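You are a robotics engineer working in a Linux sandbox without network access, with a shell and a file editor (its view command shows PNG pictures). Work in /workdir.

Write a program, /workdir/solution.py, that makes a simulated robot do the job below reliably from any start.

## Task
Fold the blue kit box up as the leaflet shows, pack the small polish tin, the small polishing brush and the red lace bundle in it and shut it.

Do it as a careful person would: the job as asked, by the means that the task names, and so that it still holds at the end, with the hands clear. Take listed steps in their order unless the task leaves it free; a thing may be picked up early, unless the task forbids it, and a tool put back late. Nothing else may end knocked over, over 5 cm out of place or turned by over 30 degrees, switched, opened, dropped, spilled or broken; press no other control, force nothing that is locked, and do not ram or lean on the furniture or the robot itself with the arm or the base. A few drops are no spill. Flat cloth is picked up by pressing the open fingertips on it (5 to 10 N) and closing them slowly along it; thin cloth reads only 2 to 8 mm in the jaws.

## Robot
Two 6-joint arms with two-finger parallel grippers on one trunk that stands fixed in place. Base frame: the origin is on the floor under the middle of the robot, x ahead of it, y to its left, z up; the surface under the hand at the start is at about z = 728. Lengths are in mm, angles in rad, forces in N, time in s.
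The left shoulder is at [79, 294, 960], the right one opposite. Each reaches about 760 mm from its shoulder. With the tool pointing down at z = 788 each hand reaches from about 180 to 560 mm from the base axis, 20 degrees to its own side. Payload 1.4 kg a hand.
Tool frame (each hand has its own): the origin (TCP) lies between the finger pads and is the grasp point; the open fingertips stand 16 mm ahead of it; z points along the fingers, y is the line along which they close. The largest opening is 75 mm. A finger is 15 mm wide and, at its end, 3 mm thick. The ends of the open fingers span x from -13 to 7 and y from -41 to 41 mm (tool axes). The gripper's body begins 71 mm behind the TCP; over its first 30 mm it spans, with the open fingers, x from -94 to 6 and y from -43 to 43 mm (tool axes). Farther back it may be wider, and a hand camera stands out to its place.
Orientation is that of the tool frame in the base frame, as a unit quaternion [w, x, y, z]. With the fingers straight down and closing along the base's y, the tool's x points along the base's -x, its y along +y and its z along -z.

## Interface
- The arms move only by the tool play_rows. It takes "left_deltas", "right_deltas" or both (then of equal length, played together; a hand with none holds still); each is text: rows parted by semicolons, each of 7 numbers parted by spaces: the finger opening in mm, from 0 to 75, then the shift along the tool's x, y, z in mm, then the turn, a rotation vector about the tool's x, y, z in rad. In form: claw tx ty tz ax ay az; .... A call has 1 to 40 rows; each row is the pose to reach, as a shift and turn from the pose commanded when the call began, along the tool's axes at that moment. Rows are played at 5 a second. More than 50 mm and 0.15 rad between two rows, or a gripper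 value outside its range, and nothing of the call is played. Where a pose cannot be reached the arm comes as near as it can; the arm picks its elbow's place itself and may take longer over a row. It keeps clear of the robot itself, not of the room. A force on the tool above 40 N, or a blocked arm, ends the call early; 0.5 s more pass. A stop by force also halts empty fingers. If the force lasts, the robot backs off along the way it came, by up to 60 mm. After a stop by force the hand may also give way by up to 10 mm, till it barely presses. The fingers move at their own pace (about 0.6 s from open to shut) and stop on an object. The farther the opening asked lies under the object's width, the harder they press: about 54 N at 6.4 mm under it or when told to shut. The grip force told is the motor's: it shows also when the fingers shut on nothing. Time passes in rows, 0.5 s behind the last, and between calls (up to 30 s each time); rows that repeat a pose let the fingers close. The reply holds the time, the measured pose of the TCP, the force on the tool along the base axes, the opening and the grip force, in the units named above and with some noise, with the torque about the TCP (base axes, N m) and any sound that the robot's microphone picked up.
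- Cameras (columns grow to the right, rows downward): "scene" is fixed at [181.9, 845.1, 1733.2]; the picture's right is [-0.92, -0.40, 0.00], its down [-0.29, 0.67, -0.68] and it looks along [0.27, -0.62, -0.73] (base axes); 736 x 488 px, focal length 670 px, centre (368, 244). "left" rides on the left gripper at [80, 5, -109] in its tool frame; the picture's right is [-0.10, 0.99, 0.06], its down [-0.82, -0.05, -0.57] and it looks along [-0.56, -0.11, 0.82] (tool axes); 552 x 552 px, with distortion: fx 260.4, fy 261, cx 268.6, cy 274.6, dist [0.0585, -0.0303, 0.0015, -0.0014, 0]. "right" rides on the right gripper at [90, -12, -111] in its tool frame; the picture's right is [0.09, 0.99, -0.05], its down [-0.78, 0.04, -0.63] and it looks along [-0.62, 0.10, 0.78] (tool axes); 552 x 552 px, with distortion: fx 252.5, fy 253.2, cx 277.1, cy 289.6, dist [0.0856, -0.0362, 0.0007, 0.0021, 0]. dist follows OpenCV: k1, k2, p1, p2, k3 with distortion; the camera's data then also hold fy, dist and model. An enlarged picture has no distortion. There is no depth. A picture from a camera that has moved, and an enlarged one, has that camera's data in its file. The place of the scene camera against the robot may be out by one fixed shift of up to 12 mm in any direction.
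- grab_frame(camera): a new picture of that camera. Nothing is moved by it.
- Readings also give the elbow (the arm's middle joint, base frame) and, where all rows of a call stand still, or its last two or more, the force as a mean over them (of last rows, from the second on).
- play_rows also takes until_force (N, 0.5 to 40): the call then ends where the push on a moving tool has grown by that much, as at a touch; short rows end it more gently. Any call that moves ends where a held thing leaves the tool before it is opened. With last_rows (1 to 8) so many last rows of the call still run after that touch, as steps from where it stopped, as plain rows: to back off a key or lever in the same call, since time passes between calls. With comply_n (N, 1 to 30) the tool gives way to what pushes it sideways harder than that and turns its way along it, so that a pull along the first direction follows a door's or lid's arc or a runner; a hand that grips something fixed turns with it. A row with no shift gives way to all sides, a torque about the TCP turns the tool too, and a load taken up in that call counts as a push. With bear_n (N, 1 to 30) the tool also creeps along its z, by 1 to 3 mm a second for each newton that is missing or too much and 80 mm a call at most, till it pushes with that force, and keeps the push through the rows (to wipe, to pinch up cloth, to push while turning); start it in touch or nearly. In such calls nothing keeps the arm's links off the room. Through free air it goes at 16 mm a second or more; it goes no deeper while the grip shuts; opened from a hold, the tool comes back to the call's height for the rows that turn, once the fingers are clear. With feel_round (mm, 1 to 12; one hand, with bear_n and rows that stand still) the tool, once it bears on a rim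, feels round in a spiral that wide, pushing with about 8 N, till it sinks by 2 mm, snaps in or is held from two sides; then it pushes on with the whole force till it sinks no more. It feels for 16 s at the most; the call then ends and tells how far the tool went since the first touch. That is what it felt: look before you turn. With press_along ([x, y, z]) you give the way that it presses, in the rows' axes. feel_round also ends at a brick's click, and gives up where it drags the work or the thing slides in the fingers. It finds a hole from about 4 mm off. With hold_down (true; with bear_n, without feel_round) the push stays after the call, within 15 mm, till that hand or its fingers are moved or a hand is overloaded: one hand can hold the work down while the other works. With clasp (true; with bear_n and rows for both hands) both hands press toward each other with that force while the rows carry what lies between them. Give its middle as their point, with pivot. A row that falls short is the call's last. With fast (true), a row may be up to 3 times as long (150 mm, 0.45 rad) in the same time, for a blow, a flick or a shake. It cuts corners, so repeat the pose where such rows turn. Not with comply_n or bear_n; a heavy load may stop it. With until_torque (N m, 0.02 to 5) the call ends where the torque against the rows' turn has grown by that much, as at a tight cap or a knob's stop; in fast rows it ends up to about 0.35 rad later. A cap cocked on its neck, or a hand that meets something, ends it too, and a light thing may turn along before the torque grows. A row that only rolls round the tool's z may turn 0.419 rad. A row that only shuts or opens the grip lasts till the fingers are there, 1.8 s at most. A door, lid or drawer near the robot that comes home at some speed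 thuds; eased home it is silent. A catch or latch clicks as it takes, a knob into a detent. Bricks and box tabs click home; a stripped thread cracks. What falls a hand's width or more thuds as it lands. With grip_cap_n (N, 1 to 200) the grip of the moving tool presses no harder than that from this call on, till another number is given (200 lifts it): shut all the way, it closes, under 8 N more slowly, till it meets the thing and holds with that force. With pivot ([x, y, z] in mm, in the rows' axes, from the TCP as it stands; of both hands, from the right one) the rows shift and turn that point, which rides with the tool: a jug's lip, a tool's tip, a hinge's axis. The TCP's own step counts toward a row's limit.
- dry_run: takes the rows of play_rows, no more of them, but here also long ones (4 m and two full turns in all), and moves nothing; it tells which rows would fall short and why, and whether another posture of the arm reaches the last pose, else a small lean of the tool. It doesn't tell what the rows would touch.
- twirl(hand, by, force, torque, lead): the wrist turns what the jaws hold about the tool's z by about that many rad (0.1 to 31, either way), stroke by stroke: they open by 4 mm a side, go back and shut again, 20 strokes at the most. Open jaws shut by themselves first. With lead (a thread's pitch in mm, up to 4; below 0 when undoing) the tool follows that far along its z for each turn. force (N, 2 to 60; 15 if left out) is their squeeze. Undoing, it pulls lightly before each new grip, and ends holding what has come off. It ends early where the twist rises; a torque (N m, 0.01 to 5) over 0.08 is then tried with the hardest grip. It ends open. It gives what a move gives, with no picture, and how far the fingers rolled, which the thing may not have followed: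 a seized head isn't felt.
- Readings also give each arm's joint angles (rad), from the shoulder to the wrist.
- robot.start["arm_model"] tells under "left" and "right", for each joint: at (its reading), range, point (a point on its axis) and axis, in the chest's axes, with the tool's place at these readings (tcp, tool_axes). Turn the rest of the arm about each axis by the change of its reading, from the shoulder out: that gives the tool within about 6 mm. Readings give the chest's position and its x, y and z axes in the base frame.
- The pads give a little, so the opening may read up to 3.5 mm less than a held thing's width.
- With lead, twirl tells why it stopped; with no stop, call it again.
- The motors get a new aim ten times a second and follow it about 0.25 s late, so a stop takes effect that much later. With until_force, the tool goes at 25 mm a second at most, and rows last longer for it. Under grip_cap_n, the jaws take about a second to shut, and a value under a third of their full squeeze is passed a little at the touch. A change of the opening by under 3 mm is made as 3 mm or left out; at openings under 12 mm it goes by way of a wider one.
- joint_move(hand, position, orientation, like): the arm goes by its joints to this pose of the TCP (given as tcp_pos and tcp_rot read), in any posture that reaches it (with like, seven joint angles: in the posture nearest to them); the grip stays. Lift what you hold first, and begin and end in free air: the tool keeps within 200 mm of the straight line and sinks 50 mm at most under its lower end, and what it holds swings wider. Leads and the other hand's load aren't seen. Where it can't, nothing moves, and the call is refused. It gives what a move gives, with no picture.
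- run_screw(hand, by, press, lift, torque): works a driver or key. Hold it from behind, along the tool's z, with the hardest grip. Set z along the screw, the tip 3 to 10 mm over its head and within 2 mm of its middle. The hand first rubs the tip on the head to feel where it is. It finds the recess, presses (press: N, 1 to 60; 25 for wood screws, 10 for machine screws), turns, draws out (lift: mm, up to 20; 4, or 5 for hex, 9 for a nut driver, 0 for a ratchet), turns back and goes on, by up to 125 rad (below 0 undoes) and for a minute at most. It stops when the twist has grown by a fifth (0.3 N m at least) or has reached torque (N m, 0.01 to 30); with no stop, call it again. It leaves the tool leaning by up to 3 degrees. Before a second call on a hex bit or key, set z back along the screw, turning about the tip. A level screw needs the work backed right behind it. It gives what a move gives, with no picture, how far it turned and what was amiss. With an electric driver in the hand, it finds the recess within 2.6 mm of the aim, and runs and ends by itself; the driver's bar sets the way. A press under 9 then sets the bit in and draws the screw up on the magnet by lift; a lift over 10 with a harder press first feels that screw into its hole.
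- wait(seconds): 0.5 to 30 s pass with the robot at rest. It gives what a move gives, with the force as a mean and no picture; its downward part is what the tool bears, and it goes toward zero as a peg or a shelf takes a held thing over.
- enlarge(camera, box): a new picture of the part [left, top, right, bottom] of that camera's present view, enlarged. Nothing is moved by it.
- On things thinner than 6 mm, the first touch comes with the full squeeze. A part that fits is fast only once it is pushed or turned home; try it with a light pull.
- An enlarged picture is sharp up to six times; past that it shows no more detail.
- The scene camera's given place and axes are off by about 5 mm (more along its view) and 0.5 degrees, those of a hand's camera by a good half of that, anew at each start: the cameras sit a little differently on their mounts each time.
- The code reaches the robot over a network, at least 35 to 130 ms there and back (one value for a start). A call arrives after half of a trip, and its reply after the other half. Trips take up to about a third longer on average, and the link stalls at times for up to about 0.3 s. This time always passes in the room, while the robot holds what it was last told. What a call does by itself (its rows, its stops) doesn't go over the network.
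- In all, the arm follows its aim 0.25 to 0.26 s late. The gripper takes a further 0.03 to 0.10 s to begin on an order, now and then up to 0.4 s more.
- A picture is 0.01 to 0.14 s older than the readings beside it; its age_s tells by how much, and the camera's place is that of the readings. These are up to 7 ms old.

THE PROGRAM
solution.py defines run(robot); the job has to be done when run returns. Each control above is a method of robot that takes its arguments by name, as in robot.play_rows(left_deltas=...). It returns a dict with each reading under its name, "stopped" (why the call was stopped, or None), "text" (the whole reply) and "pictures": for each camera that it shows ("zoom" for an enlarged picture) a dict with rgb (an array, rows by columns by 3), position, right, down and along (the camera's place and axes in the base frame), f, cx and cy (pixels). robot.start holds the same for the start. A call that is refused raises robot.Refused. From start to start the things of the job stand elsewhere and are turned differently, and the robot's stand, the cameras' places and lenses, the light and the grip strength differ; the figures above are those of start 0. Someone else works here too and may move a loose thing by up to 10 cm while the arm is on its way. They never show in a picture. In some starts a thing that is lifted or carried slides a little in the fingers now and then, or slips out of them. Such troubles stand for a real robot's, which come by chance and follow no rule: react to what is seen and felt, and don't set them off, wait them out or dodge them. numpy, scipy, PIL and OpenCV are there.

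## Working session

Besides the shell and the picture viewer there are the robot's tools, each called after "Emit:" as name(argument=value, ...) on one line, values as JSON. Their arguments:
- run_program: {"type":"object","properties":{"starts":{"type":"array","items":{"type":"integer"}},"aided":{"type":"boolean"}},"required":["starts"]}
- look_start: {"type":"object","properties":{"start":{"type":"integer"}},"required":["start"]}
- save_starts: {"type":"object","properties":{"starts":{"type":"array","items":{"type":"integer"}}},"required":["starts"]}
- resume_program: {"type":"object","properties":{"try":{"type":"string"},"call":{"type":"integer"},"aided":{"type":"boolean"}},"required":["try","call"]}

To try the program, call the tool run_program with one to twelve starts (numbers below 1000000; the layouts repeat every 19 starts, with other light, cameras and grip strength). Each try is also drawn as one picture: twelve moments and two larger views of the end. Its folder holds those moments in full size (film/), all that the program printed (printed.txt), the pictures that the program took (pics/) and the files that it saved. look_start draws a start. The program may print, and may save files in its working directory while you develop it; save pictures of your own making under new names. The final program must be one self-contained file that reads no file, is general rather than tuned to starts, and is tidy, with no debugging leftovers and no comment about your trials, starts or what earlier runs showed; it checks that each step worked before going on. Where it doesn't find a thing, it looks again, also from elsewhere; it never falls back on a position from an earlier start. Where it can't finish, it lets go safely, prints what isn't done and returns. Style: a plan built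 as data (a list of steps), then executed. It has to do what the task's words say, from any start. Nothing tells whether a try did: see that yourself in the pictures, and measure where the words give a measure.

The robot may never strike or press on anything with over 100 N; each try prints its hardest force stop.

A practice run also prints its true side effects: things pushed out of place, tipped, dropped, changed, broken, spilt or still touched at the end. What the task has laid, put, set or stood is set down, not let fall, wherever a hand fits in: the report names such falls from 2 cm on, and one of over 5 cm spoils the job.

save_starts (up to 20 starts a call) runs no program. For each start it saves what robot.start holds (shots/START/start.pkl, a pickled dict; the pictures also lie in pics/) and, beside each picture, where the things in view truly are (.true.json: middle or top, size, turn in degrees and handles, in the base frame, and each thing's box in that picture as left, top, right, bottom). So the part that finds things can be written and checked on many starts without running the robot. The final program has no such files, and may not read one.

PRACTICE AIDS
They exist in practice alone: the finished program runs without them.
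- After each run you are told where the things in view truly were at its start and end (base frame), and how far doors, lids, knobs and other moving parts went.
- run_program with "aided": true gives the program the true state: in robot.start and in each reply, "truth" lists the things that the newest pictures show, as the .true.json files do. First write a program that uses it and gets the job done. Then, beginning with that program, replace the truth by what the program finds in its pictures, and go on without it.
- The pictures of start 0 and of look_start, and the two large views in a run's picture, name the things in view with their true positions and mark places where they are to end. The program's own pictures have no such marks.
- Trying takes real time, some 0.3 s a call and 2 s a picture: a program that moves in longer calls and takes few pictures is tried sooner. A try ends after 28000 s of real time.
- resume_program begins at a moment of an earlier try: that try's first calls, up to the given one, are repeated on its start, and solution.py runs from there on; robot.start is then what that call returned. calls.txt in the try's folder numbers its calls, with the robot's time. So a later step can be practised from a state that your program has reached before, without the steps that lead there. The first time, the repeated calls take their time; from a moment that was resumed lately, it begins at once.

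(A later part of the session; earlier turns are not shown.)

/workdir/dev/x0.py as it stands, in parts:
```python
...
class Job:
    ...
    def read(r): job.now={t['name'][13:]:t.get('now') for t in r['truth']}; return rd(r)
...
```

```bash
cd /workdir/dev; cat x0.py x1.py mk.py fake.py
```

```text
import pickle,base64,time
np.set_printoptions(precision=1, suppress=True, linewidth=200)
HAND0=np.array([[0,-1,0],[-1,0,0],[0,0,-1.]]).T
def aim(lean=0,az=0,spin=0): return rot(Z,az)@rot(Y,lean)@rot(Z,spin-az)@HAND0
class Count:
    def __init__(s,r): s.r=r; s.n=0; s.start=r.start; s.Refused=r.Refused
    def __getattr__(s,k):
        def f(**kw): s.n+=1; return getattr(s.r,k)(**kw)
        return f
class Job:
    def __init__(s,robot):
        s.rig=Rig(robot); s.truth={}; s.note(robot.start); s.views={h:[] for h in HANDS}
    def note(s,r):
        s.seen={t['name'].replace('blue kit box ',''):t for t in r.get('truth') or []}; s.truth.update(s.seen); b=s.truth['blue kit box']
        if not hasattr(s,'z'): s.z=(b['foot_top_z'][0]+b['foot_top_z'][1]-3+b['centre'][2]-1.5)/3
        ax=[t['axis'] for n,t in s.seen.items() if n=='front wall']
        s.yaw=b['yaw']
        if ax: s.yaw+=wrap(np.degrees(np.arctan2(ax[0][1],ax[0][0]))+180-s.yaw)
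        s.c=vec(*b['centre'][:2],s.z); s.B=rot(Z,s.yaw); return r
    def see(s,tag='',cam='scene',zoom=None):
        r=s.note(s.rig.robot.grab_frame(camera=cam) if zoom is None else s.zoom(*zoom)); b=s.truth['blue kit box']
        print(tag,b['centre'],round(s.yaw,1),b.get('tilt'),{k:v['now'] for k,v in s.seen.items() if abs(v.get('now',0))>1})
    def zoom(s,P,w=100):
        u,v=project(s.scene,s.c+s.B@vec(*P)); return s.rig.robot.enlarge(camera='scene',box=[int(max(0,u-w)),int(max(0,v-w*.66)),int(min(736,u+w)),int(min(488,v+w*.66))])
    def M(s,h): return s.B@np.diag([-SIDE[h],1,1])
    def goal(s,h,P,R,gap=0,F=(0,0,0),at=(0,0,0)):
        M=s.M(h); return Goal(s.c+M@(vec(*P)-R@vec(*at)),M@R@np.diag([1,-SIDE[h],1]),gap,M@vec(*F))
    def where(s,h,at=(0,0,0)):
        p,R=s.rig.arms[h].pose(); return s.M(h).T@(p+R@(vec(*at)*[1,-SIDE[h],1])-s.c)
    def rep(s,h,at=(0,0,0),tag=''):
        a=s.rig.arms[h]; print(' ',tag,h[0],s.where(h,at),'lag',s.M(h).T@(a.goal.tip-a.pose()[0]),'F',s.M(h).T@a.goal.force,'gap',a.gap)
    def calibrate(s):
        s.scene={k:v for k,v in s.rig.robot.start['pictures']['scene'].items() if k!='rgb'}
        for P,R in [((130,0,120),aim(0,0,20)),((130,-40,60),aim(10,0,90)),((90,0,60),aim(45,20,20)),((100,40,100),aim(35,-50,40)),((90,30,50),aim(20,-40,-10))]:
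            s.rig.move({h:[s.goal(h,P,R,60)] for h in HANDS},hold=4,step=30,turn=.12)
            for h in HANDS:
                a=s.rig.arms[h]; a.learn_friction(); pic=s.rig.robot.grab_frame(camera=h)['pictures'][h]; p,R_=a.forward(a.joints)
                x,A,n,med=fit_flat(pic,s.c,s.B,p)
                if n>60: s.views[h].append((a.joints,a.sense,p-exp(-x[3:])@x[:3],exp(-x[3:])@R_,np.linalg.inv(np.linalg.inv(A+1e-9*np.eye(6))+np.diag([.3,.3,.3,.002,.002,.002])**2)))
        for h in HANDS:
            a=s.rig.arms[h]
            for it in range(4):
                H=np.diag(ERROR_SPREAD**-2.); G=H@(ERROR_MEAN-a.error); rs=[]
                for q,se,p,R,Wt in s.views[h]:
                    P,A,t,Ra=a.chain(q); J=np.r_[a.jacobian(q),A.T]
                    F=np.concatenate([J*c for c in a.causes(q,se)]+[np.block([[np.eye(3),np.cross(np.eye(3),t-P[0]).T],[np.zeros((3,3)),np.eye(3)]]),np.block([[Ra,np.cross(Ra.T,Ra@[-85,0,126]).T],[np.zeros((3,3)),Ra]])],1)
                    pp,RR=a.pose(q,se); r=np.r_[p-pp,log(R@RR.T)]-F[:,LENS]@a.error[LENS]; H+=F.T@Wt@F; G+=F.T@Wt@r; rs.append(r@Wt@r)
                a.error=a.error+np.linalg.solve(H,G)
            print('cal',h,np.array(rs),a.friction*1e3); a.goal=Goal(*a.pose(),a.goal.gap)
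    def travel(s,goals,top=90):
        paths={}
        for h,g in goals.items():
            a=s.rig.arms[h].goal; up=lambda g:g.shifted(Z*max(0,s.z+top-g.tip[2]))
            paths[h]=[up(a),up(g),g]
        s.rig.move(paths,step=25,turn=.12,hold=2)
def run(robot):
    robot=Count(robot)
    if STATE: j,robot.n,k0=pickle.loads(base64.b64decode(STATE)),*STATE_AT; job=Job.__new__(Job); job.__dict__=j; arms=job.rig; job.rig=Rig.__new__(Rig); job.rig.robot=robot; job.rig.arms={}
    else: job=Job(robot); k0=0; arms={}
    rd=job.rig.read
    def read(r): job.now={t['name'][13:]:t.get('now') for t in r['truth']}; return rd(r)
    job.rig.read=read
    od=Arm.orders
    def orders(a,goals):
        o=job.rig.arms[OTHER[a.name]]; B=[a.balls(g) for g in goals]; bc=min(map(body_clearance,B)); tb=min((b[:,2]-b[:,3])[[0,1,2,3,4,8,9,13,14]].min() for b in B)-job.z
        bad=[g for g in goals if not a.reaches(g)]
        if bad or bc<5 or tb<20: print('  !!',a.name,'body %.0f table %.0f'%(bc,tb),np.round(a.solve(bad[-1]),2).tolist() if bad else '')
        return od(a,goals)
    Arm.orders=orders
    pl=job.rig.play
    def play(o):
        A=job.rig.arms; c=min(clearance(*[A[h].balls(Goal(*o[h][i]) if h in o else Goal(*A[h].command,A[h].goal.gap)) for h in HANDS]) for i in range(len(next(iter(o.values())))))
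        if c<0: print('  !! arms %.0f'%c)
        pl(o)
    job.rig.play=play
    for h,d in arms.items(): a=job.rig.arms[h]=Arm.__new__(Arm); a.__dict__=d; a.goal=Goal(**a.goal)
    for k,(f,*args) in enumerate(PLAN):
        if k<k0: continue
        print('##',k,f.__name__,*args); f(job,*args)
        pickle.dump((dict(job.__dict__,rig={h:dict(a.__dict__,goal=a.goal.__dict__) for h,a in job.rig.arms.items()}),robot.n),open(f'ck{k+1}.pkl','wb'))
def hold(s,h,P,R,N=20,gap=20):
    s.rig.move({h:[s.goal(h,(*P,3),R,gap),s.goal(h,(*P,3),R,gap,(0,0,-N))]},step=6)
def unhold(s,h):
    a=s.rig.arms[h]; s.rig.move({h:[a.goal.shifted(0*Z),a.goal.shifted(15*Z)]},step=6)
def sweep(s,h,o,axis,u0,angles,r,R,gap,at,F,most,settle=2):
    G=[];Wy=[]
    for a in angles:
        u=rot(axis,a)@u0; n=np.cross(axis,u); G.append(s.goal(h,vec(*o)+r*u-1.5*n,R(a) if callable(R) else R,gap,n*(F(a) if callable(F) else F),at(n) if callable(at) else at)); Wy.append(s.M(h)@n)
    s.rig.push(h,G,Wy,most,settle)
def lift_side(s,h,N=10):
    o=OTHER[h]; RH=aim(25,0,90); at=(0,1.5,0)
    s.travel({o:s.goal(o,(30,0,20),RH,20),h:s.goal(h,(150,0,25),aim(0,0,0),0)})
    hold(s,o,(30,0),RH,28)
    def arc(a,F,Ft,r=45):
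        u=rot(-Y,a)@X; n=np.cross(-Y,u); return s.goal(h,vec(96.5,0,1.5)+(r-.35*F)*u-1.5*n,aim(-a*.5,0,0),0,-F*u+Ft*n,at)
    s.rig.move({h:[arc(0,0,0,52),arc(0,0,-1,50)]},step=5)
    s.rig.move({h:[arc(0,2,-1),arc(0,4,-1.5)]},step=4); s.rig.move({h:[arc(0,N,-4)]},step=4); print(s.where(h,at),end=' ')
    for a in range(0,45,6):
        s.rig.move({h:[arc(a,N,min(a*.24,4.9))]},step=5,hold=0); e=s.now.get(h+' side',-1); d=rot(Y,e)@(s.where(h,at)-[96.5,0,1.5]); print('%.0f:%.1f/%.1f'%(e,45-d[0],d[2]+1.5),end=' ')
        if d[0]<35: break
    else: s.rig.move({h:[arc(30,N*.7,2.5),arc(18,2,0),arc(18,0,0,55)]},step=5)
    s.see('rel',h)
def side(s,h):
    R=aim(45,0,0); at=(0,-15,0); gap=30
    s.rig.move({h:[s.goal(h,(150,0,40),aim(20,0,0),gap,at=at),s.goal(h,(150,0,8),R,gap,at=at)]},turn=.12)
    s.rig.move({h:[s.goal(h,(148,0,2),R,gap,(0,0,-.5),at),s.goal(h,(130,0,2),R,gap,(-1,0,-.5),at)]},step=5); s.rep(h,at,s.now.get(h+' side'))
    sweep(s,h,(96.5,0,1.5),-Y,X,(12,30,50,70,90),33,R,gap,at,5,14,0); s.rep(h,at,s.now.get(h+' side'))
    s.rig.move({h:[s.goal(h,(112,0,32),R,gap,(-1,0,0),at),s.goal(h,(128,0,22),R,gap,at=at),s.goal(h,(150,0,25),R,gap,at=at),s.goal(h,(145,0,18),R,0),s.goal(h,(130,0,18),R,0)]},step=8)
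    R=lambda a:aim(np.clip(170-a,15,45),0,0)
    sweep(s,h,(96.5,0,1.5),-Y,X,[45,70,90,110,128,138,149],36,R,0,(0,1.5,0),lambda a:a/35 if a<130 else 9,12,4); s.rig.read(s.rig.robot.wait(seconds=5)); s.rep(h,tag=s.now.get(h+' side'))
    s.rig.move({h:[s.goal(h,vec(96.5,0,1.5)+38*rot(-Y,b)@X,R(b)) for b in range(136,60,-12)]},step=5); s.see('rel',h)
    unhold(s,OTHER[h])
def lead(R,n,d):
    V=np.array([(x,y*(1.5+.2*e),-e) for e in(0,d) for x in(4,-4-.7*e) for y in(1,-1)]); v=V@R.T; k=(v@n).max()
    return R.T@(k*n)
def ears(s,h):
    o=OTHER[h]; RH=aim(22,0,10); R=aim(15,0,45); P=(55,0)
    for e,end in((-1,'front'),(1,'back')):
        g={h:s.goal(h,(125,e*100,28),R)}
        if e<0: g[o]=s.goal(o,(*P,20),RH,0)
        s.travel(g,70)
        if e<0: hold(s,o,P,RH,20,0)
        sweep(s,h,(96.5,63.2*e,28),Z*e,Y*e,(-15,10,35,60,85,110,130,146),40,R,0,lambda n:lead(R,n,15),1,4,1); s.rig.read(s.rig.robot.wait(seconds=3)); s.rep(h,tag=s.now.get(f'{h} {end} ear'))
        s.rig.move({h:[s.goal(h,vec(96.5,63.2*e,28)+42*rot(Z*e,b)@Y*e,R) for b in(115,90,70,55)]},step=8); s.see('rel',h)
    unhold(s,o)
def lift_flap(s,h,e,N=9):
    o=OTHER[h]; RH=aim(22,0,10); P=(45,35*e); at=(3*e,1.5,0); x,r=(92,75) if e<0 else (129,102); lean=35 if e<0 else 28; name='front wall' if e<0 else 'back wall'
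    R=aim(lean,-90*e,0)
    s.travel({o:s.goal(o,(*P,20),RH,0),h:s.goal(h,(x+9,e*(66.5+r),25),R,0,at=at)},70)
    hold(s,o,P,RH,30,0)
    def arc(a,F,Ft,out=0):
        u=rot(X*e,a)@Y*e; n=np.cross(X*e,u); return s.goal(h,vec(x+out-.35*F,66.5*e,1.5)+r*u-1.5*n,R,0,-F*X+Ft*n,at)
    s.rig.move({h:[arc(0,0,0,7),arc(0,0,-1,5)]},step=5)
    s.rig.move({h:[arc(0,2,-1),arc(0,4,-1.5)]},step=4); s.rig.move({h:[arc(0,N,-4)]},step=4); print(s.where(h,at),end=' ')
    for a in range(0,42,5):
        s.rig.move({h:[arc(a,N,min(a/25,1)*330/r)]},step=5,hold=0); d=s.where(h,at); print(s.now.get(name),d,end=' ')
        if d[0]<x-15: break
    else: s.rig.move({h:[arc(28,N*.7,150/r),arc(14,2,0),arc(14,0,0,12)]},step=5)
    s.see('rel',h)
def raise_flap(s,h,e):
    x,r=(92,75) if e<0 else (129,102); name='front wall' if e<0 else 'back wall'; gap=30; at=(0,-15,0); y=e*(66.5+r)
    R=(lambda a:rot(Z,35-a*.65)@aim(45,0,0)) if e<0 else (lambda a:rot(Z,-15+a*.25)@aim(50,0,0))
    s.rig.move({h:[s.goal(h,(x+25,y,40),R(0),gap,at=at),s.goal(h,(x+10,y,8),R(0),gap,at=at)]},turn=.12)
    s.rig.move({h:[s.goal(h,(x+8,y,4),R(0),gap,at=at),s.goal(h,(x-16,y,4),R(0),gap,(-1,0,0),at)]},step=5); s.rep(h,at,s.now.get(name))
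    sweep(s,h,(x-16,66.5*e,1.5),X*e,Y*e,(12,25,40),r,R,gap,at,300/r,14,0); s.rep(h,at,s.now.get(name))
    s.rig.move({h:[s.goal(h,(x-16,y,20),R(0),gap,at=at),s.goal(h,(x+30,y,20),R(0),gap,at=at),s.goal(h,(x+15,y,8),R(0),0),s.goal(h,(x-14,y,8),R(0),0)]},step=8); s.rep(h,tag=s.now.get(name))
    sweep(s,h,(x-14,66.5*e,1.5),X*e,Y*e,(20,35,50,65,80,92,98),r,R,0,(0,0,0),200/r,8,1); s.rig.read(s.rig.robot.wait(seconds=3)); s.rep(h); s.see('top',h)
    s.rig.move({h:[s.goal(h,vec(x-14,66.5*e,1.5)+r*rot(X*e,b)@Y*e,R(b)) for b in(80,60,40)]+[s.goal(h,vec(x+20,66.5*e,1.5)+r*rot(X*e,40)@Y*e,R(40))]},step=8); s.see('rel',zoom=((0,0,20),90))
PLAN=[(Job.calibrate,),(lift_side,RIGHT),(side,RIGHT),(lift_side,LEFT),(side,LEFT),(ears,RIGHT),(ears,LEFT),(lift_flap,RIGHT,-1),(raise_flap,RIGHT,-1)]
"""mk.py file... [@run:step]  -> solution.py (optionally with a checkpoint embedded)"""
import sys,pickle,base64,glob
src=''; st='\nSTATE=None\n'
for a in sys.argv[1:]:
    if a[0]=='@':
        r,k=a[1:].split(':'); d=glob.glob(f'/workdir/runs/{int(r):03d}_*')[0] if r.isdigit() else '/workdir/runs/'+r; j,n=pickle.load(open(f'{d}/ck{k}.pkl','rb'))
        st=f'\nSTATE={base64.b64encode(pickle.dumps(j))!r}\nSTATE_AT=({n},{k})\n'; print('resume',d.split('/')[-1],'call',n)
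    else: src+=open(f'/workdir/dev/{a}.py').read()
open('/workdir/solution.py','w').write(src+st); compile(src,'s','exec')
"""offline dry check of solution.py with an ideal robot: fake.py cx [z]"""
import sys,pickle,numpy as np,os,collections
sys.path.insert(0,'/workdir'); os.chdir('/tmp')
import solution as S
cx=float(sys.argv[1]); z=float(sys.argv[2]) if len(sys.argv)>2 else 730
st=pickle.load(open('/workdir/shots/6/start.pkl','rb'))
tr=[dict(name='blue kit box',centre=[cx,0,z+1.5],yaw=-90,foot_top_z=[z,z+3])]+[dict(name='blue kit box '+n,now=0,axis=[0,1,0]) for n in S.PANELS]
class R:
    Refused=KeyError; start=dict(st,truth=tr)
    def __init__(s):
        s.r=dict(s.start); s.a={h:S.Arm(h,st) for h in S.HANDS}
    def play_rows(s,**kw): return s.r
    wait=grab_frame=enlarge=play_rows
S.Arm.read0=S.Arm.read
def read(a,r):
    if hasattr(a,'goal'): a.joints=a.solve(a.goal); a.gap=a.goal.gap
    else: a.read0(r)
S.Arm.read=read
def cal(s): s.scene=st['pictures']['scene']
S.PLAN[0]=(cal,)
S.print=lambda *a,**k: print(*a) if a and isinstance(a[0],str) and ('!!' in a[0] or '##' in a[0]) else 0
S.run(R())
```

```bash
cd /workdir/dev; cat flat.py util.py
```

```text
from scipy.spatial.transform import Rotation as Rot
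import cv2
T=3.0
def mirror(poly): return [(-x,y) for x,y in reversed(poly)]
def both(half): return half+mirror(half)
WING=[(92.3,118),(98,119.5),(104,123),(110,128.5),(116,136),(129,159),(129,213.5),(92.3,227.5)]
PANELS={
 'base':(None,(0,0),(1,0),both([(96.5,-66.5),(96.5,66.5)])),
 'front wall':('base',(0,-66.5),(-1,0),both([(98,-111.5),(98,-66.5)])),
 'wall top':('front wall',(0,-111.5),(-1,0),both([(94,-118.5),(94,-111.5)])),
 'inner wall':('wall top',(0,-118.5),(-1,0),both([(36,-160.6),(38,-163.6),(68,-163.6),(70,-160.6),(90.3,-160.6),(94,-118.5)])),
 'back wall':('base',(0,66.5),(1,0),both([(96.5,66.5),(96.5,111.5)])),
 'lid':('back wall',(0,111.5),(1,0),both([(92.3,111.5),(92.3,234.5)])),
 'lid flap':('lid',(0,234.5),(1,0),both([(87,234.5),(76,270.8)])),
}
for name,sg in (('right',1),('left',-1)):
    m=(lambda p:p) if sg>0 else mirror
    PANELS[name+' side']=('base',(96.5*sg,0),(0,-sg),m([(96.5,-63.5),(141.5,-63.5),(141.5,63.5),(96.5,63.5)]))
    PANELS[name+' front ear']=(name+' side',(0,-63.2),(-1,0),m([(99.6,-121.3),(129.5,-121.3),(139.7,-102),(139.7,-63.2),(99.6,-63.2)]))
    PANELS[name+' back ear']=(name+' side',(0,63.2),(1,0),m([(99.6,63.2),(139.7,63.2),(139.7,96),(129.5,115.3),(99.6,115.3)]))
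    PANELS[name+' lid wing']=('lid',(92.3*sg,0),(0,-sg),m(WING))
def project(pic,P):
    d=np.asarray(P,float)-np.array(pic['position'])
    z=d@np.array(pic['along']); zz=np.maximum(z,1.0); x=np.clip(d@np.array(pic['right'])/zz,-50,50); y=np.clip(d@np.array(pic['down'])/zz,-50,50)
    if pic.get('dist') is not None:
        k1,k2,p1,p2,k3=pic['dist']; r2=np.minimum(x*x+y*y,2.2); g=1+k1*r2+k2*r2**2+k3*r2**3; on=r2<2.2
        x,y=x*g+on*(2*p1*x*y+p2*(r2+2*x*x)), y*g+on*(p1*(r2+2*y*y)+2*p2*x*y)
    return np.stack([pic['cx']+pic['f']*x-PX,pic['cy']+pic.get('fy',pic['f'])*y-PX],-1)
PX=0.5
def inside(poly,pts):
    poly=np.asarray(poly,float); a=poly; b=np.roll(poly,-1,0); x=pts[:,None,0]; y=pts[:,None,1]
    cr=((a[:,1]>y)!=(b[:,1]>y))&(x<a[:,0]+(y-a[:,1])*(b[:,0]-a[:,0])/np.where(b[:,1]==a[:,1],1,b[:,1]-a[:,1]))
    return cr.sum(1)%2==1
def outline(step=4.0):
    out=[]
    polys=[(n,v[3]) for n,v in PANELS.items()]
    slot=[(35,-61.7),(35,-57.2),(71,-57.2),(71,-61.7)]
    for k,(n,poly) in enumerate(polys+[('base',slot),('base',mirror(slot))]):
        poly=np.array(poly,float)
        for a,b in zip(poly,np.roll(poly,-1,0)):
            L=np.linalg.norm(b-a); t=(b-a)/L; nrm=np.array([t[1],-t[0]]); m=int(L/step)
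            for j in range(m):
                p=a+(b-a)*(j+.5)/m
                if k>=len(polys) or not any(inside(q,np.array([p+nrm*d for d in (1,3,5)])).any() for _,q in polys): out.append((n,p,nrm))
    return out
OUT=outline()
def cardness(rgb):
    f=cv2.GaussianBlur(rgb.astype(np.float32),(0,0),0.8); R,B=f[...,0],f[...,2]
    wood=(R>1.2*B)&(R>40); k=np.median(B[wood]/R[wood]) if wood.sum()>500 else .5
    return B-k*R,np.log((B+6)/(R+6))
def samp(img,uv): return cv2.remap(img,uv[...,0].astype(np.float32),uv[...,1].astype(np.float32),cv2.INTER_LINEAR,borderMode=cv2.BORDER_REPLICATE)
def fit_flat(pic,c,B,pivot,ranges=(30,30,20,12,8,5,3,3),dbg=None):
    m,lr=cardness(pic['rgb']); H,Wd=m.shape
    P0=np.array([[*p,T] for _,p,_ in OUT])@B.T+c; N0=np.array([[*n,0] for _,_,n in OUT])@B.T; T0=np.cross(B[:,2],N0)
    x=np.zeros(6); tr=lambda x,P:(P-pivot)@Rot.from_rotvec(x[3:]).as_matrix().T+pivot+x[:3]
    for rg in ranges:
        uv=project(pic,tr(x,P0)); t=project(pic,tr(x,P0+T0))-uv; o=project(pic,tr(x,P0+N0))-uv
        n=np.stack([t[:,1],-t[:,0]],1); n/=np.linalg.norm(n,axis=1)[:,None]+1e-9; n*=np.sign((n*o).sum(1))[:,None]
        ok=(uv>3).all(1)&(uv[:,0]<Wd-3)&(uv[:,1]<H-3)
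        s=np.arange(-rg-2,rg+2.1,.5); L=uv[:,None]+n[:,None]*s[None,:,None]; v=samp(m,L); l=samp(lr,L)
        g=(v[:,2:-6]-v[:,6:-2])/(v[:,:-8]+10)*(l[:,:-8]>0.4)*(l[:,8:]<0.3)
        if rg>6:
            far=samp(lr,L[:,4:-4]+n[:,None]*6); g=g*(far<-0.1)
        j=np.argmax(g*(1-0.5*(s[4:-4]/rg)**2),1); j=np.clip(j,1,g.shape[1]-2); i=np.arange(len(j)); a,b,d=g[i,j-1],g[i,j],g[i,j+1]
        ok&=b>0.25; off=s[4:-4][j]+.5*np.clip((a-d)/(2*(a-2*b+d)-1e-9),-1,1)
        tgt=uv+n*off[:,None]
        for it in range(4):
            res=lambda x:((project(pic,tr(x,P0[ok]))-tgt[ok])*n[ok]).sum(1)
            r=res(x); J=np.stack([(res(x+e*h)-r)/h for e,h in zip(np.eye(6),[.01]*3+[1e-4]*3)],1)
            sc=max(rg/4,.6); w=1/(1+(r/sc)**2)**2/sc**2*.1
            Pr=np.diag(1/np.array([10,10,10,.07,.07,.07])**2); A=J.T@(J*w[:,None])+Pr
            x=x-np.linalg.solve(A,J.T@(w*r)+Pr@x)
    if dbg is not None:
        im=pic['rgb'].copy()
        for p,k in zip(project(pic,tr(x,P0)),ok): cv2.circle(im,(int(round(p[0])),int(round(p[1]))),1,(0,255,0) if k else (255,0,0),-1)
        dbg.append(im)
    return x,A-Pr,(np.abs(r)<1).sum(),np.median(np.abs(r))
import json, numpy as np, cv2
from PIL import Image
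def load(p):
    p=p[:-4] if p.endswith('.png') else p
    d=json.load(open(p+'.json')); d['rgb']=np.array(Image.open(p+'.png').convert('RGB')); return d
def project(pic,P):
    P=np.asarray(P,float); d=P-np.array(pic['position'])
    z=d@np.array(pic['along']); x=d@np.array(pic['right'])/z; y=d@np.array(pic['down'])/z
    if pic.get('dist') is not None:
        k1,k2,p1,p2,k3=pic['dist']; r2=x*x+y*y; g=1+k1*r2+k2*r2**2+k3*r2**3
        x,y=x*g+2*p1*x*y+p2*(r2+2*x*x), y*g+p1*(r2+2*y*y)+2*p2*x*y
    return np.stack([pic['cx']+pic['f']*x,pic['cy']+pic.get('fy',pic['f'])*y],-1)
def rect(pic,c,yaw,xr,yr,s):
    a=np.radians(yaw); ex=np.array([np.cos(a),np.sin(a),0]); ey=np.array([-np.sin(a),np.cos(a),0])
    X,Y=np.meshgrid(np.arange(xr[0],xr[1],1/s),np.arange(yr[1],yr[0],-1/s))
    uv=project(pic,np.array(c)+X[...,None]*ex+Y[...,None]*ey).astype(np.float32)
    return cv2.remap(pic['rgb'],uv[...,0]-.5,uv[...,1]-.5,cv2.INTER_CUBIC)
def sheet(files,out,cols=3,scale=1.0,crop=None):
    ims=[Image.open(f).convert('RGB') if isinstance(f,str) else Image.fromarray(f) for f in files]
    if crop: ims=[i.crop(crop) for i in ims]
    ims=[i.resize((int(i.size[0]*scale),int(i.size[1]*scale)),Image.LANCZOS) for i in ims]
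    w=max(i.size[0] for i in ims);h=max(i.size[1] for i in ims)
    W=Image.new('RGB',(cols*w,h*((len(ims)+cols-1)//cols)))
    for k,i in enumerate(ims): W.paste(i,((k%cols)*w,(k//cols)*h))
    W.save(out)
```

View /workdir/start0/pics/000_scene.png

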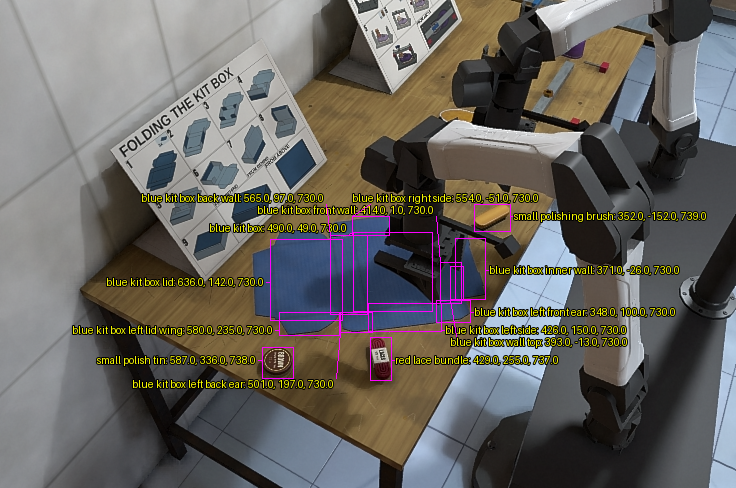

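```bash
cd /workdir/dev; python3 mk.py core flat x0 x1; python3 fake.py 394; ls ../runs | tail -5; ls ../pics | head -30
```

```text
## 0 cal
## 1 lift_side right
## 2 side right
## 3 lift_side left
## 4 side left
## 5 ears right
## 6 ears left
## 7 lift_flap right -1
  !! right body 64 table 11 
  !! right body 64 table 11 
  !! right body 64 table 11 
  !! right body 64 table 11 
  !! right body 65 table 14 
## 8 raise_flap right -1
  !! right body 4 table 48 
  !! right body 3 table 65 
  !! right body 4 table 68 
021_start6
022_start29
022_start6
023_start6
024_start6
```

```bash
cd /workdir/dev; sed -i 's/lean=35 if e<0 else 28/lean=28/' x1.py; python3 mk.py core flat x0 x1; python3 fake.py 394
```

```text
## 0 cal
## 1 lift_side right
## 2 side right
## 3 lift_side left
## 4 side left
## 5 ears right
## 6 ears left
## 7 lift_flap right -1
## 8 raise_flap right -1
  !! right body 4 table 48 
  !! right body 3 table 65 
  !! right body 4 table 68 
```

Emit:
run_program(starts=[6], aided=true)

```text
start 6: the program ran to its end; ended at 308 s after 172 calls; force stops 0; side effects: kit box is still touched; picture: runs/025_start6/film.png
truly, at the start (base frame, mm): blue kit box middle [394.0, 36.0, 741.0], turned -90.0 degrees; small polish tin middle [453.0, 265.0, 749.0], turned 18.0 degrees; blue kit box inside top [396.0, 36.0, 742.0], turned -90.0 degrees; small polishing brush middle [353.0, 343.0, 750.0], turned 163.0 degrees; red lace bundle middle [319.0, -270.0, 748.0], turned -14.0 degrees; blue kit box right front ear middle [302.0, -83.0, 741.0], turned to -0.0 degrees (shut 90.0, open 0.0); blue kit box wall top middle [279.0, 37.0, 741.0], turned to -0.0 degrees (shut 90.0, open 0.0); blue kit box inner wall middle [254.0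, 37.0, 741.0], turned to 0.0 degrees (shut 90.0, open 0.0); blue kit box front wall middle [305.0, 36.0, 741.0], turned to -0.0 degrees (shut 90.0, open 0.0); blue kit box left front ear middle [303.0, 155.0, 741.0], turned to -0.0 degrees (shut 90.0, open 0.0); blue kit box right side middle [393.0, -83.0, 741.0], turned to 0.0 degrees (shut 90.0, open 0.0); blue kit box left side middle [395.0, 155.0, 741.0], turned to 0.0 degrees (shut 90.0, open 0.0); blue kit box left back ear middle [484.0, 154.0, 741.0], turned to 0.0 degrees (shut 90.0, open 0.0); blue kit box right back ear middle [482.0, -84.0, 741.0], turned to 0.0 degrees (shut 90.0, open 0.0); blue kit box back wall middle [483.0, 35.0, 741.0], turned to -0.0 degrees (shut 90.0, open 0.0); blue kit box left lid wing middle [571.0, 143.0, 741.0], turned to 0.0 degrees (shut 90.0, open 0.0)
truly, at the end (base frame, mm): blue kit box middle [395.0, 35.0, 741.0], turned -90.0 degrees; blue kit box inside top [397.0, 35.0, 742.0], turned -90.0 degrees; small polishing brush middle [353.0, 343.0, 750.0], turned 163.0 degrees; red lace bundle middle [319.0, -270.0, 748.0], turned -14.0 degrees; blue kit box right front ear middle [303.0, -61.0, 763.0], turned to 1.2 degrees (shut 90.0, open 0.0); blue kit box left side middle [396.0, 138.0, 763.0], turned to 75.0 degrees (shut 90.0, open 0.0); blue kit box left front ear middle [304.0, 138.0, 762.0], turned to 0.2 degrees (shut 90.0, open 0.0); blue kit box front wall middle [306.0, 36.0, 741.0], turned to 1.1 degrees (shut 90.0, open 0.0); blue kit box wall top middle [280.0, 36.0, 742.0], turned to 0.1 degrees (shut 90.0, open 0.0); blue kit box left back ear middle [462.0, 113.0, 769.0], turned to 83.0 degrees (shut 90.0, open 0.0); blue kit box inner wall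 middle [255.0, 36.0, 742.0], turned to -0.0 degrees (shut 90.0, open 0.0); blue kit box right side middle [394.0, -62.0, 763.0], turned to 87.3 degrees (shut 90.0, open 0.0); blue kit box back wall middle [484.0, 35.0, 741.0], turned to -0.0 degrees (shut 90.0, open 0.0); blue kit box right back ear middle [458.0, -37.0, 764.0], turned to 88.7 degrees (shut 90.0, open 0.0); blue kit box lid middle [568.0, 34.0, 741.0], turned to 0.0 degrees (shut 90.0, open 0.0); blue kit box left lid wing middle [572.0, 143.0, 741.0], turned to 0.0 degrees (shut 90.0, open 0.0)
truly, parts that move: blue kit box right front ear turns from 90 (shut) to 0 (open) degrees: -0 at the start, -27.9 to 16.4 on the way, 1.2 at the end; blue kit box wall top turns from 90 (shut) to 0 (open) degrees: -0 at the start, -0.2 to 1.1 on the way, 0.1 at the end; blue kit box inner wall turns from 90 (shut) to 0 (open) degrees: 0 at the start, -0.1 to 2.2 on the way, -0 at the end; blue kit box front wall turns from 90 (shut) to 0 (open) degrees: -0 at the start, -4.5 to 2.3 on the way, 1.1 at the end; blue kit box left front ear turns from 90 (shut) to 0 (open) degrees: -0 at the start, -27.9 to 9.5 on the way, 0.2 at the end; blue kit box right side turns from 90 (shut) to 0 (open) degrees: 0 at the start, 0 to 146.6 on the way, 87.3 at the end; blue kit box left side turns from 90 (shut) to 0 (open) degrees: 0 at the start, 0 to 146.5 on the way, 75 at the end; blue kit box left back ear turns from 90 (shut) to 0 (open) degrees: 0 at the start, -27.9 to 147.3 on the way, 83 at the end
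 ear': -13.1}
## 3 lift_side left
[139.4  -1.6   0.7] 0:2.4/0.3 7:3.0/0.7 13:2.9/1.0 19:3.8/1.5 26:3.8/1.5 28:3.5/2.1 35:4.0/2.2 40:3.7/2.7 rel [395.0, 36.0, 741.0] -90.6 0 {'left side': 16.3, 'right side': 87.0, 'right front ear': -13.0, 'right back ear': -13.1}
## 4 side left
  15.9 l [130.6   1.9   2.4] lag [-0.6 -1.8 -0.3] F [-1.   0.  -0.5] gap 30.0
  84.8 l [99.6 -0.7 31.9] lag [-1.5  0.7  2.8] F [-4.8  0.2  1.2] gap 30.5
  146.5 l [68.8 -1.4 20.6] lag [-1.   1.4  0.2] F [-7.4  0.9 -8.8] gap 0.0
rel [395.0, 35.0, 741.0] -90.6 0 {'left side': 86.9, 'right side': 87.0, 'left back ear': -12.9, 'left front ear': -12.8, 'right front ear': -13.0, 'right back ear': -13.1}
## 5 ears right
  5.4 r [ 88.7 -49.4  25.5] lag [-22.7  13.9   2.5] F [-1.8  1.  -0.8] gap 0.0
rel [395.0, 36.0, 741.0] -90.6 0 {'right front ear': -3.9, 'left side': 86.9, 'right side': 136.0, 'left back ear': -12.8, 'left front ear': -12.8, 'right back ear': -13.1}
  152.6 r [69.1 32.1 28.1] lag [-2.7  3.1 -0.1] F [ 0.1 -0.8  1. ] gap 0.0
rel [395.0, 36.0, 741.0] -90.6 0 {'right back ear': 88.8, 'left side': 86.9, 'right side': 78.9, 'left back ear': -12.8, 'left front ear': -12.8}
## 6 ears left
  -6.5 l [ 72.4 -38.8  28.4] lag [-6.3  3.3 -0.4] F [-0.8  1.4 -1.2] gap 0.0
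rel [395.0, 35.0, 741.0] -90.6 0 {'right side': 78.9, 'left front ear': -1.8, 'right back ear': 88.7, 'left side': 135.4, 'left back ear': -13.0}
  143.2 l [68.6 33.6 28.3] lag [-2.2  1.7 -0.3] F [ 0.7 -0.3  1.4] gap 0.0
rel [395.0, 35.0, 741.0] -90.6 0 {'left back ear': 83.0, 'right side': 78.9, 'right back ear': 88.7, 'left side': 75.0}
## 7 lift_flap right -1
[  77.1 -145.7   30.9] 1.1 [  76.9 -146.1   31.3] rel [395.0, 35.0, 741.0] -90.6 0 {'right front ear': 10.2, 'left side': 75.0, 'front wall': 1.1, 'left back ear': 83.0, 'right side': 92.3, 'right back ear': 88.7}
## 8 raise_flap right -1
  1.1 r [  93.5 -146.3   16.5] lag [-16.5   3.4 -12.5] F [-1. -0.  0.] gap 30.0
  1.1 r [  73.7 -119.1   52.2] lag [ 2.1 -5.5 -3.8] F [-0.9  0.9 -0.1] gap 30.0
  1.1 r [  92.  -143.8   19.4] lag [-14.    2.3 -11.4] F [0. 0. 0.] gap 0.0
   r [ 78.1 -55.7  77.5] lag [-0.1 -1.9 -1.5] F [-1.4  0.9 -1.6] gap 0.0
top [395.0, 35.0, 741.0] -90.6 0 {'left side': 75.0, 'right front ear': 1.2, 'front wall': 1.1, 'right side': 87.3, 'left back ear': 83.0, 'right back ear': 88.7}
rel [395.0, 35.0, 741.0] -90.6 0 {'right front ear': 1.2, 'left side': 75.0, 'front wall': 1.1, 'left back ear': 83.0, 'right side': 87.3, 'right back ear': 88.7}
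```

View /workdir/runs/025_start6/film.png

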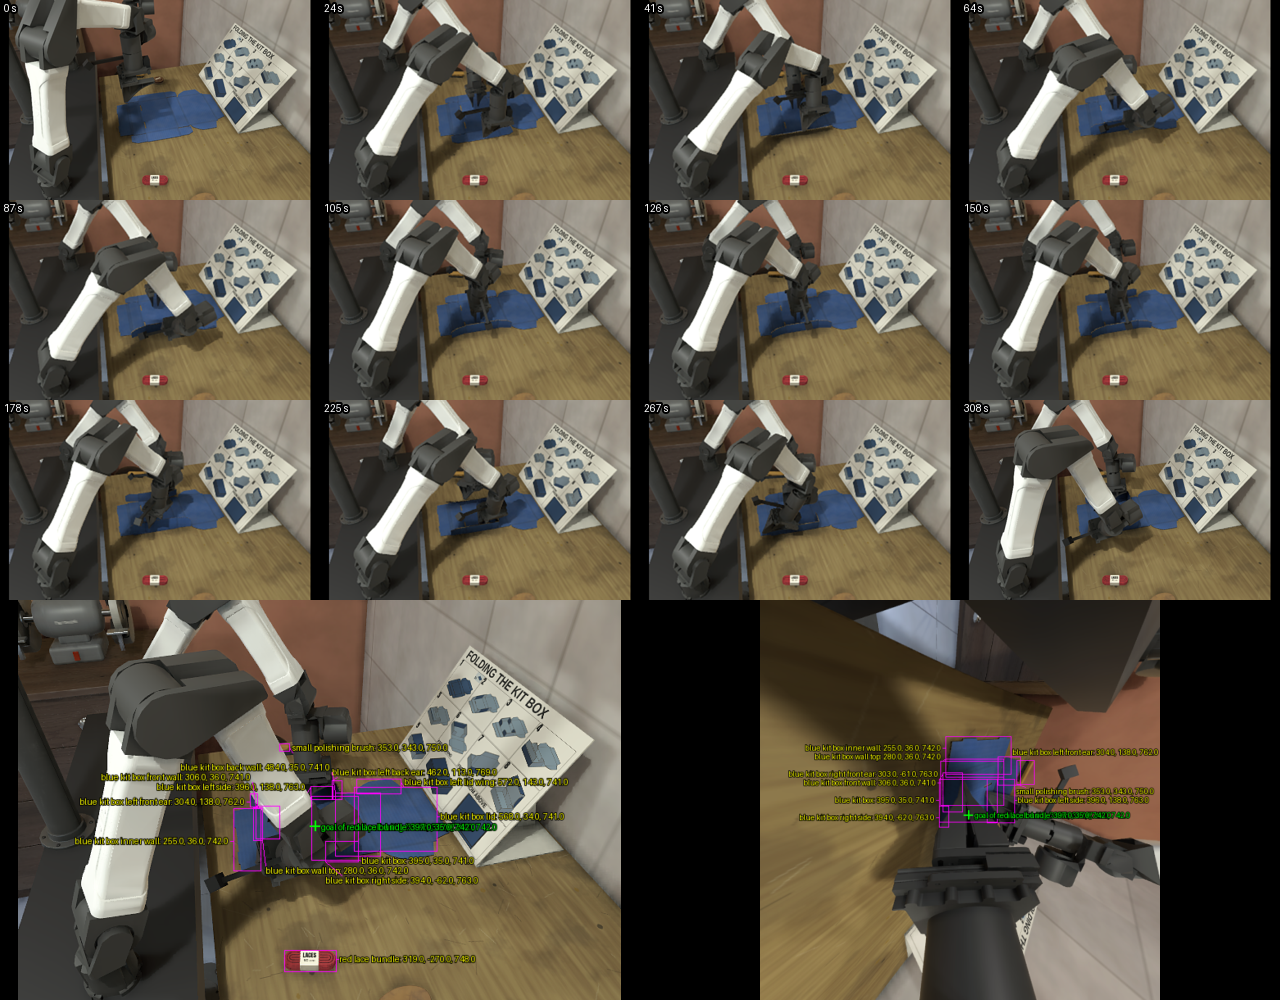

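```bash
cd /workdir/dev; python3 - <<'E'
s=open('x1.py').read()
s=s.replace("(125,e*100,28)","(125,e*100,9)").replace("(96.5,63.2*e,28)","(96.5,63.2*e,9)")
open('x1.py','w').write(s)
E
python3 mk.py core flat x0 x1 @25:5
```

```text
resume 025_start6 call 91
```

Emit:
resume_program(try="025_start6", call=91, aided=true)

```text
start 6: the program ran to its end; ended at 309 s after 81 calls; force stops 0; side effects: kit box is still touched; picture: runs/026_start6/film.png
truly, at the start (base frame, mm): blue kit box middle [394.0, 36.0, 741.0], turned -90.0 degrees; small polish tin middle [453.0, 265.0, 749.0], turned 18.0 degrees; blue kit box inside top [396.0, 36.0, 742.0], turned -90.0 degrees; small polishing brush middle [353.0, 343.0, 750.0], turned 163.0 degrees; red lace bundle middle [319.0, -270.0, 748.0], turned -14.0 degrees; blue kit box right front ear middle [302.0, -83.0, 741.0], turned to -0.0 degrees (shut 90.0, open 0.0); blue kit box wall top middle [279.0, 37.0, 741.0], turned to -0.0 degrees (shut 90.0, open 0.0); blue kit box inner wall middle [254.0, 37.0, 741.0], turned to 0.0 degrees (shut 90.0, open 0.0); blue kit box front wall middle [305.0, 36.0, 741.0], turned to -0.0 degrees (shut 90.0, open 0.0); blue kit box left front ear middle [303.0, 155.0, 741.0], turned to -0.0 degrees (shut 90.0, open 0.0); blue kit box right side middle [393.0, -83.0, 741.0], turned to 0.0 degrees (shut 90.0, open 0.0); blue kit box left side middle [395.0, 155.0, 741.0], turned to 0.0 degrees (shut 90.0, open 0.0); blue kit box left back ear middle [484.0, 154.0, 741.0], turned to 0.0 degrees (shut 90.0, open 0.0); blue kit box right back ear middle [482.0, -84.0, 741.0], turned to 0.0 degrees (shut 90.0, open 0.0); blue kit box back wall middle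 [483.0, 35.0, 741.0], turned to -0.0 degrees (shut 90.0, open 0.0); blue kit box left lid wing middle [571.0, 143.0, 741.0], turned to 0.0 degrees (shut 90.0, open 0.0)
truly, at the end (base frame, mm): blue kit box middle [381.0, 35.0, 741.0], turned -88.0 degrees; small polish tin middle [453.0, 265.0, 749.0], turned 18.0 degrees; blue kit box inside top [383.0, 35.0, 742.0], turned -88.0 degrees; small polishing brush middle [353.0, 343.0, 750.0], turned 163.0 degrees; red lace bundle middle [319.0, -270.0, 748.0], turned -14.0 degrees; blue kit box right front ear middle [293.0, -65.0, 763.0], turned to 1.2 degrees (shut 90.0, open 0.0); blue kit box left side middle [378.0, 137.0, 763.0], turned to 75.5 degrees (shut 90.0, open 0.0); blue kit box left front ear middle [286.0, 134.0, 762.0], turned to -1.1 degrees (shut 90.0, open 0.0); blue kit box front wall middle [292.0, 32.0, 741.0], turned to 1.0 degrees (shut 90.0, open 0.0); blue kit box wall top middle [266.0, 31.0, 742.0], turned to 0.0 degrees (shut 90.0, open 0.0); blue kit box left back ear middle [443.0, 115.0, 769.0], turned to 86.8 degrees (shut 90.0, open 0.0); blue kit box inner wall middle [241.0, 30.0, 742.0], turned to 0.0 degrees (shut 90.0, open 0.0); blue kit box right side middle [385.0, -63.0, 763.0], turned to 87.3 degrees (shut 90.0, open 0.0); blue kit box back wall middle [471.0, 38.0, 741.0], turned to 0.0 degrees (shut 90.0, open 0.0); blue kit box right back ear middle [447.0, -35.0, 764.0], turned to 89.7 degrees (shut 90.0, open 0.0); blue kit box lid middle [555.0, 41.0, 741.0], turned to -0.0 degrees (shut 90.0, open 0.0)
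truly, parts that move: blue kit box right front ear turns from 90 (shut) to 0 (open) degrees: -0 at the start, -27.9 to 17.8 on the way, 1.2 at the end; blue kit box wall top turns from 90 (shut) to 0 (open) degrees: -0 at the start, -0 to 0.6 on the way, 0 at the end; blue kit box inner wall turns from 90 (shut) to 0 (open) degrees: 0 at the start, 0 to 1.2 on the way, 0 at the end; blue kit box front wall turns from 90 (shut) to 0 (open) degrees: -0 at the start, -2.3 to 1.3 on the way, 1 at the end; blue kit box left front ear turns from 90 (shut) to 0 (open) degrees: -0 at the start, -27.9 to 5 on the way, -1.1 at the end; blue kit box right side turns from 90 (shut) to 0 (open) degrees: 0 at the start, 0 to 146.6 on the way, 87.3 at the end; blue kit box left side turns from 90 (shut) to 0 (open) degrees: 0 at the start, 0 to 146.5 on the way, 75.5 at the end; blue kit box left back ear turns from 90 (shut) to 0 (open) degrees: 0 at the start, -27.9 to 149.5 on the way, 86.8 at the end
## 5 ears right
  -0.8 r [ 94.6 -43.7   8.3] lag [-28.5   8.2   0.7] F [-1.8  0.9 -1. ] gap 0.0
rel [394.0, 36.0, 741.0] -90.6 0 {'right front ear': -1.1, 'left side': 86.9, 'right side': 134.5, 'left back ear': -12.8, 'left front ear': -12.8, 'right back ear': -13.1}
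  153.9 r [69.6 22.7  4.6] lag [-3.2 12.6  4.4] F [ 1.8 -0.8  0.5] gap 0.0
rel [391.0, 38.0, 741.0] -92.9 0 {'right back ear': 89.9, 'left side': 86.8, 'left back ear': -12.8, 'left front ear': -12.8, 'right side': 72.5}
## 6 ears left
  -2.1 l [ 90.9 -64.4   9.1] lag [-24.9  28.9  -0.1] F [-1.7  1.1 -0.6] gap 0.0
rel [391.0, 37.0, 741.0] -92.9 0 {'left front ear': -3.2, 'right side': 72.5, 'right back ear': 89.8, 'left side': 135.6, 'left back ear': -12.8}
  149.5 l [73.3 23.   5.4] lag [-6.9 12.3  3.6] F [ 1.1 -1.6  0.9] gap 0.0
rel [381.0, 35.0, 741.0] -87.7 0 {'left back ear': 86.9, 'right side': 72.5, 'right back ear': 89.8, 'left side': 75.5}
## 7 lift_flap right -1
[  75.1 -144.4   31.3] 1.1 [  74.  -144.5   32. ] rel [381.0, 35.0, 741.0] -88.3 0 {'right front ear': -3.7, 'left side': 75.5, 'left front ear': -1.1, 'front wall': 1.1, 'left back ear': 86.9, 'right side': 92.2, 'right back ear': 89.8}
## 8 raise_flap right -1
  1.0 r [  84.9 -147.3   24. ] lag [ -8.5   4.6 -20.3] F [-1. -0.  0.] gap 29.5
  !! right body 2 table 50 
  !! right body 3 table 65 
  1.0 r [  74.6 -119.3   50.2] lag [ 1.2 -5.3 -1.7] F [-0.9  1.  -0.4] gap 30.0
  1.0 r [  91.5 -144.9   20.2] lag [-13.5   3.4 -12.2] F [0. 0. 0.] gap 0.0
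  !! right body 0 table 48 
  !! right body 1 table 65 
   r [ 77.9 -56.3  77.7] lag [ 0.1 -1.3 -1.8] F [-1.3  0.7 -1.5] gap 0.0
top [381.0, 35.0, 741.0] -88.3 0 {'left side': 75.5, 'right front ear': 1.2, 'left front ear': -1.1, 'right side': 87.3, 'left back ear': 86.8, 'right back ear': 89.7}
  !! right body 3 table 68 
rel [381.0, 35.0, 741.0] -88.3 0 {'right front ear': 1.2, 'left side': 75.5, 'left front ear': -1.1, 'left back ear': 86.8, 'right side': 87.3, 'right back ear': 89.7}
```

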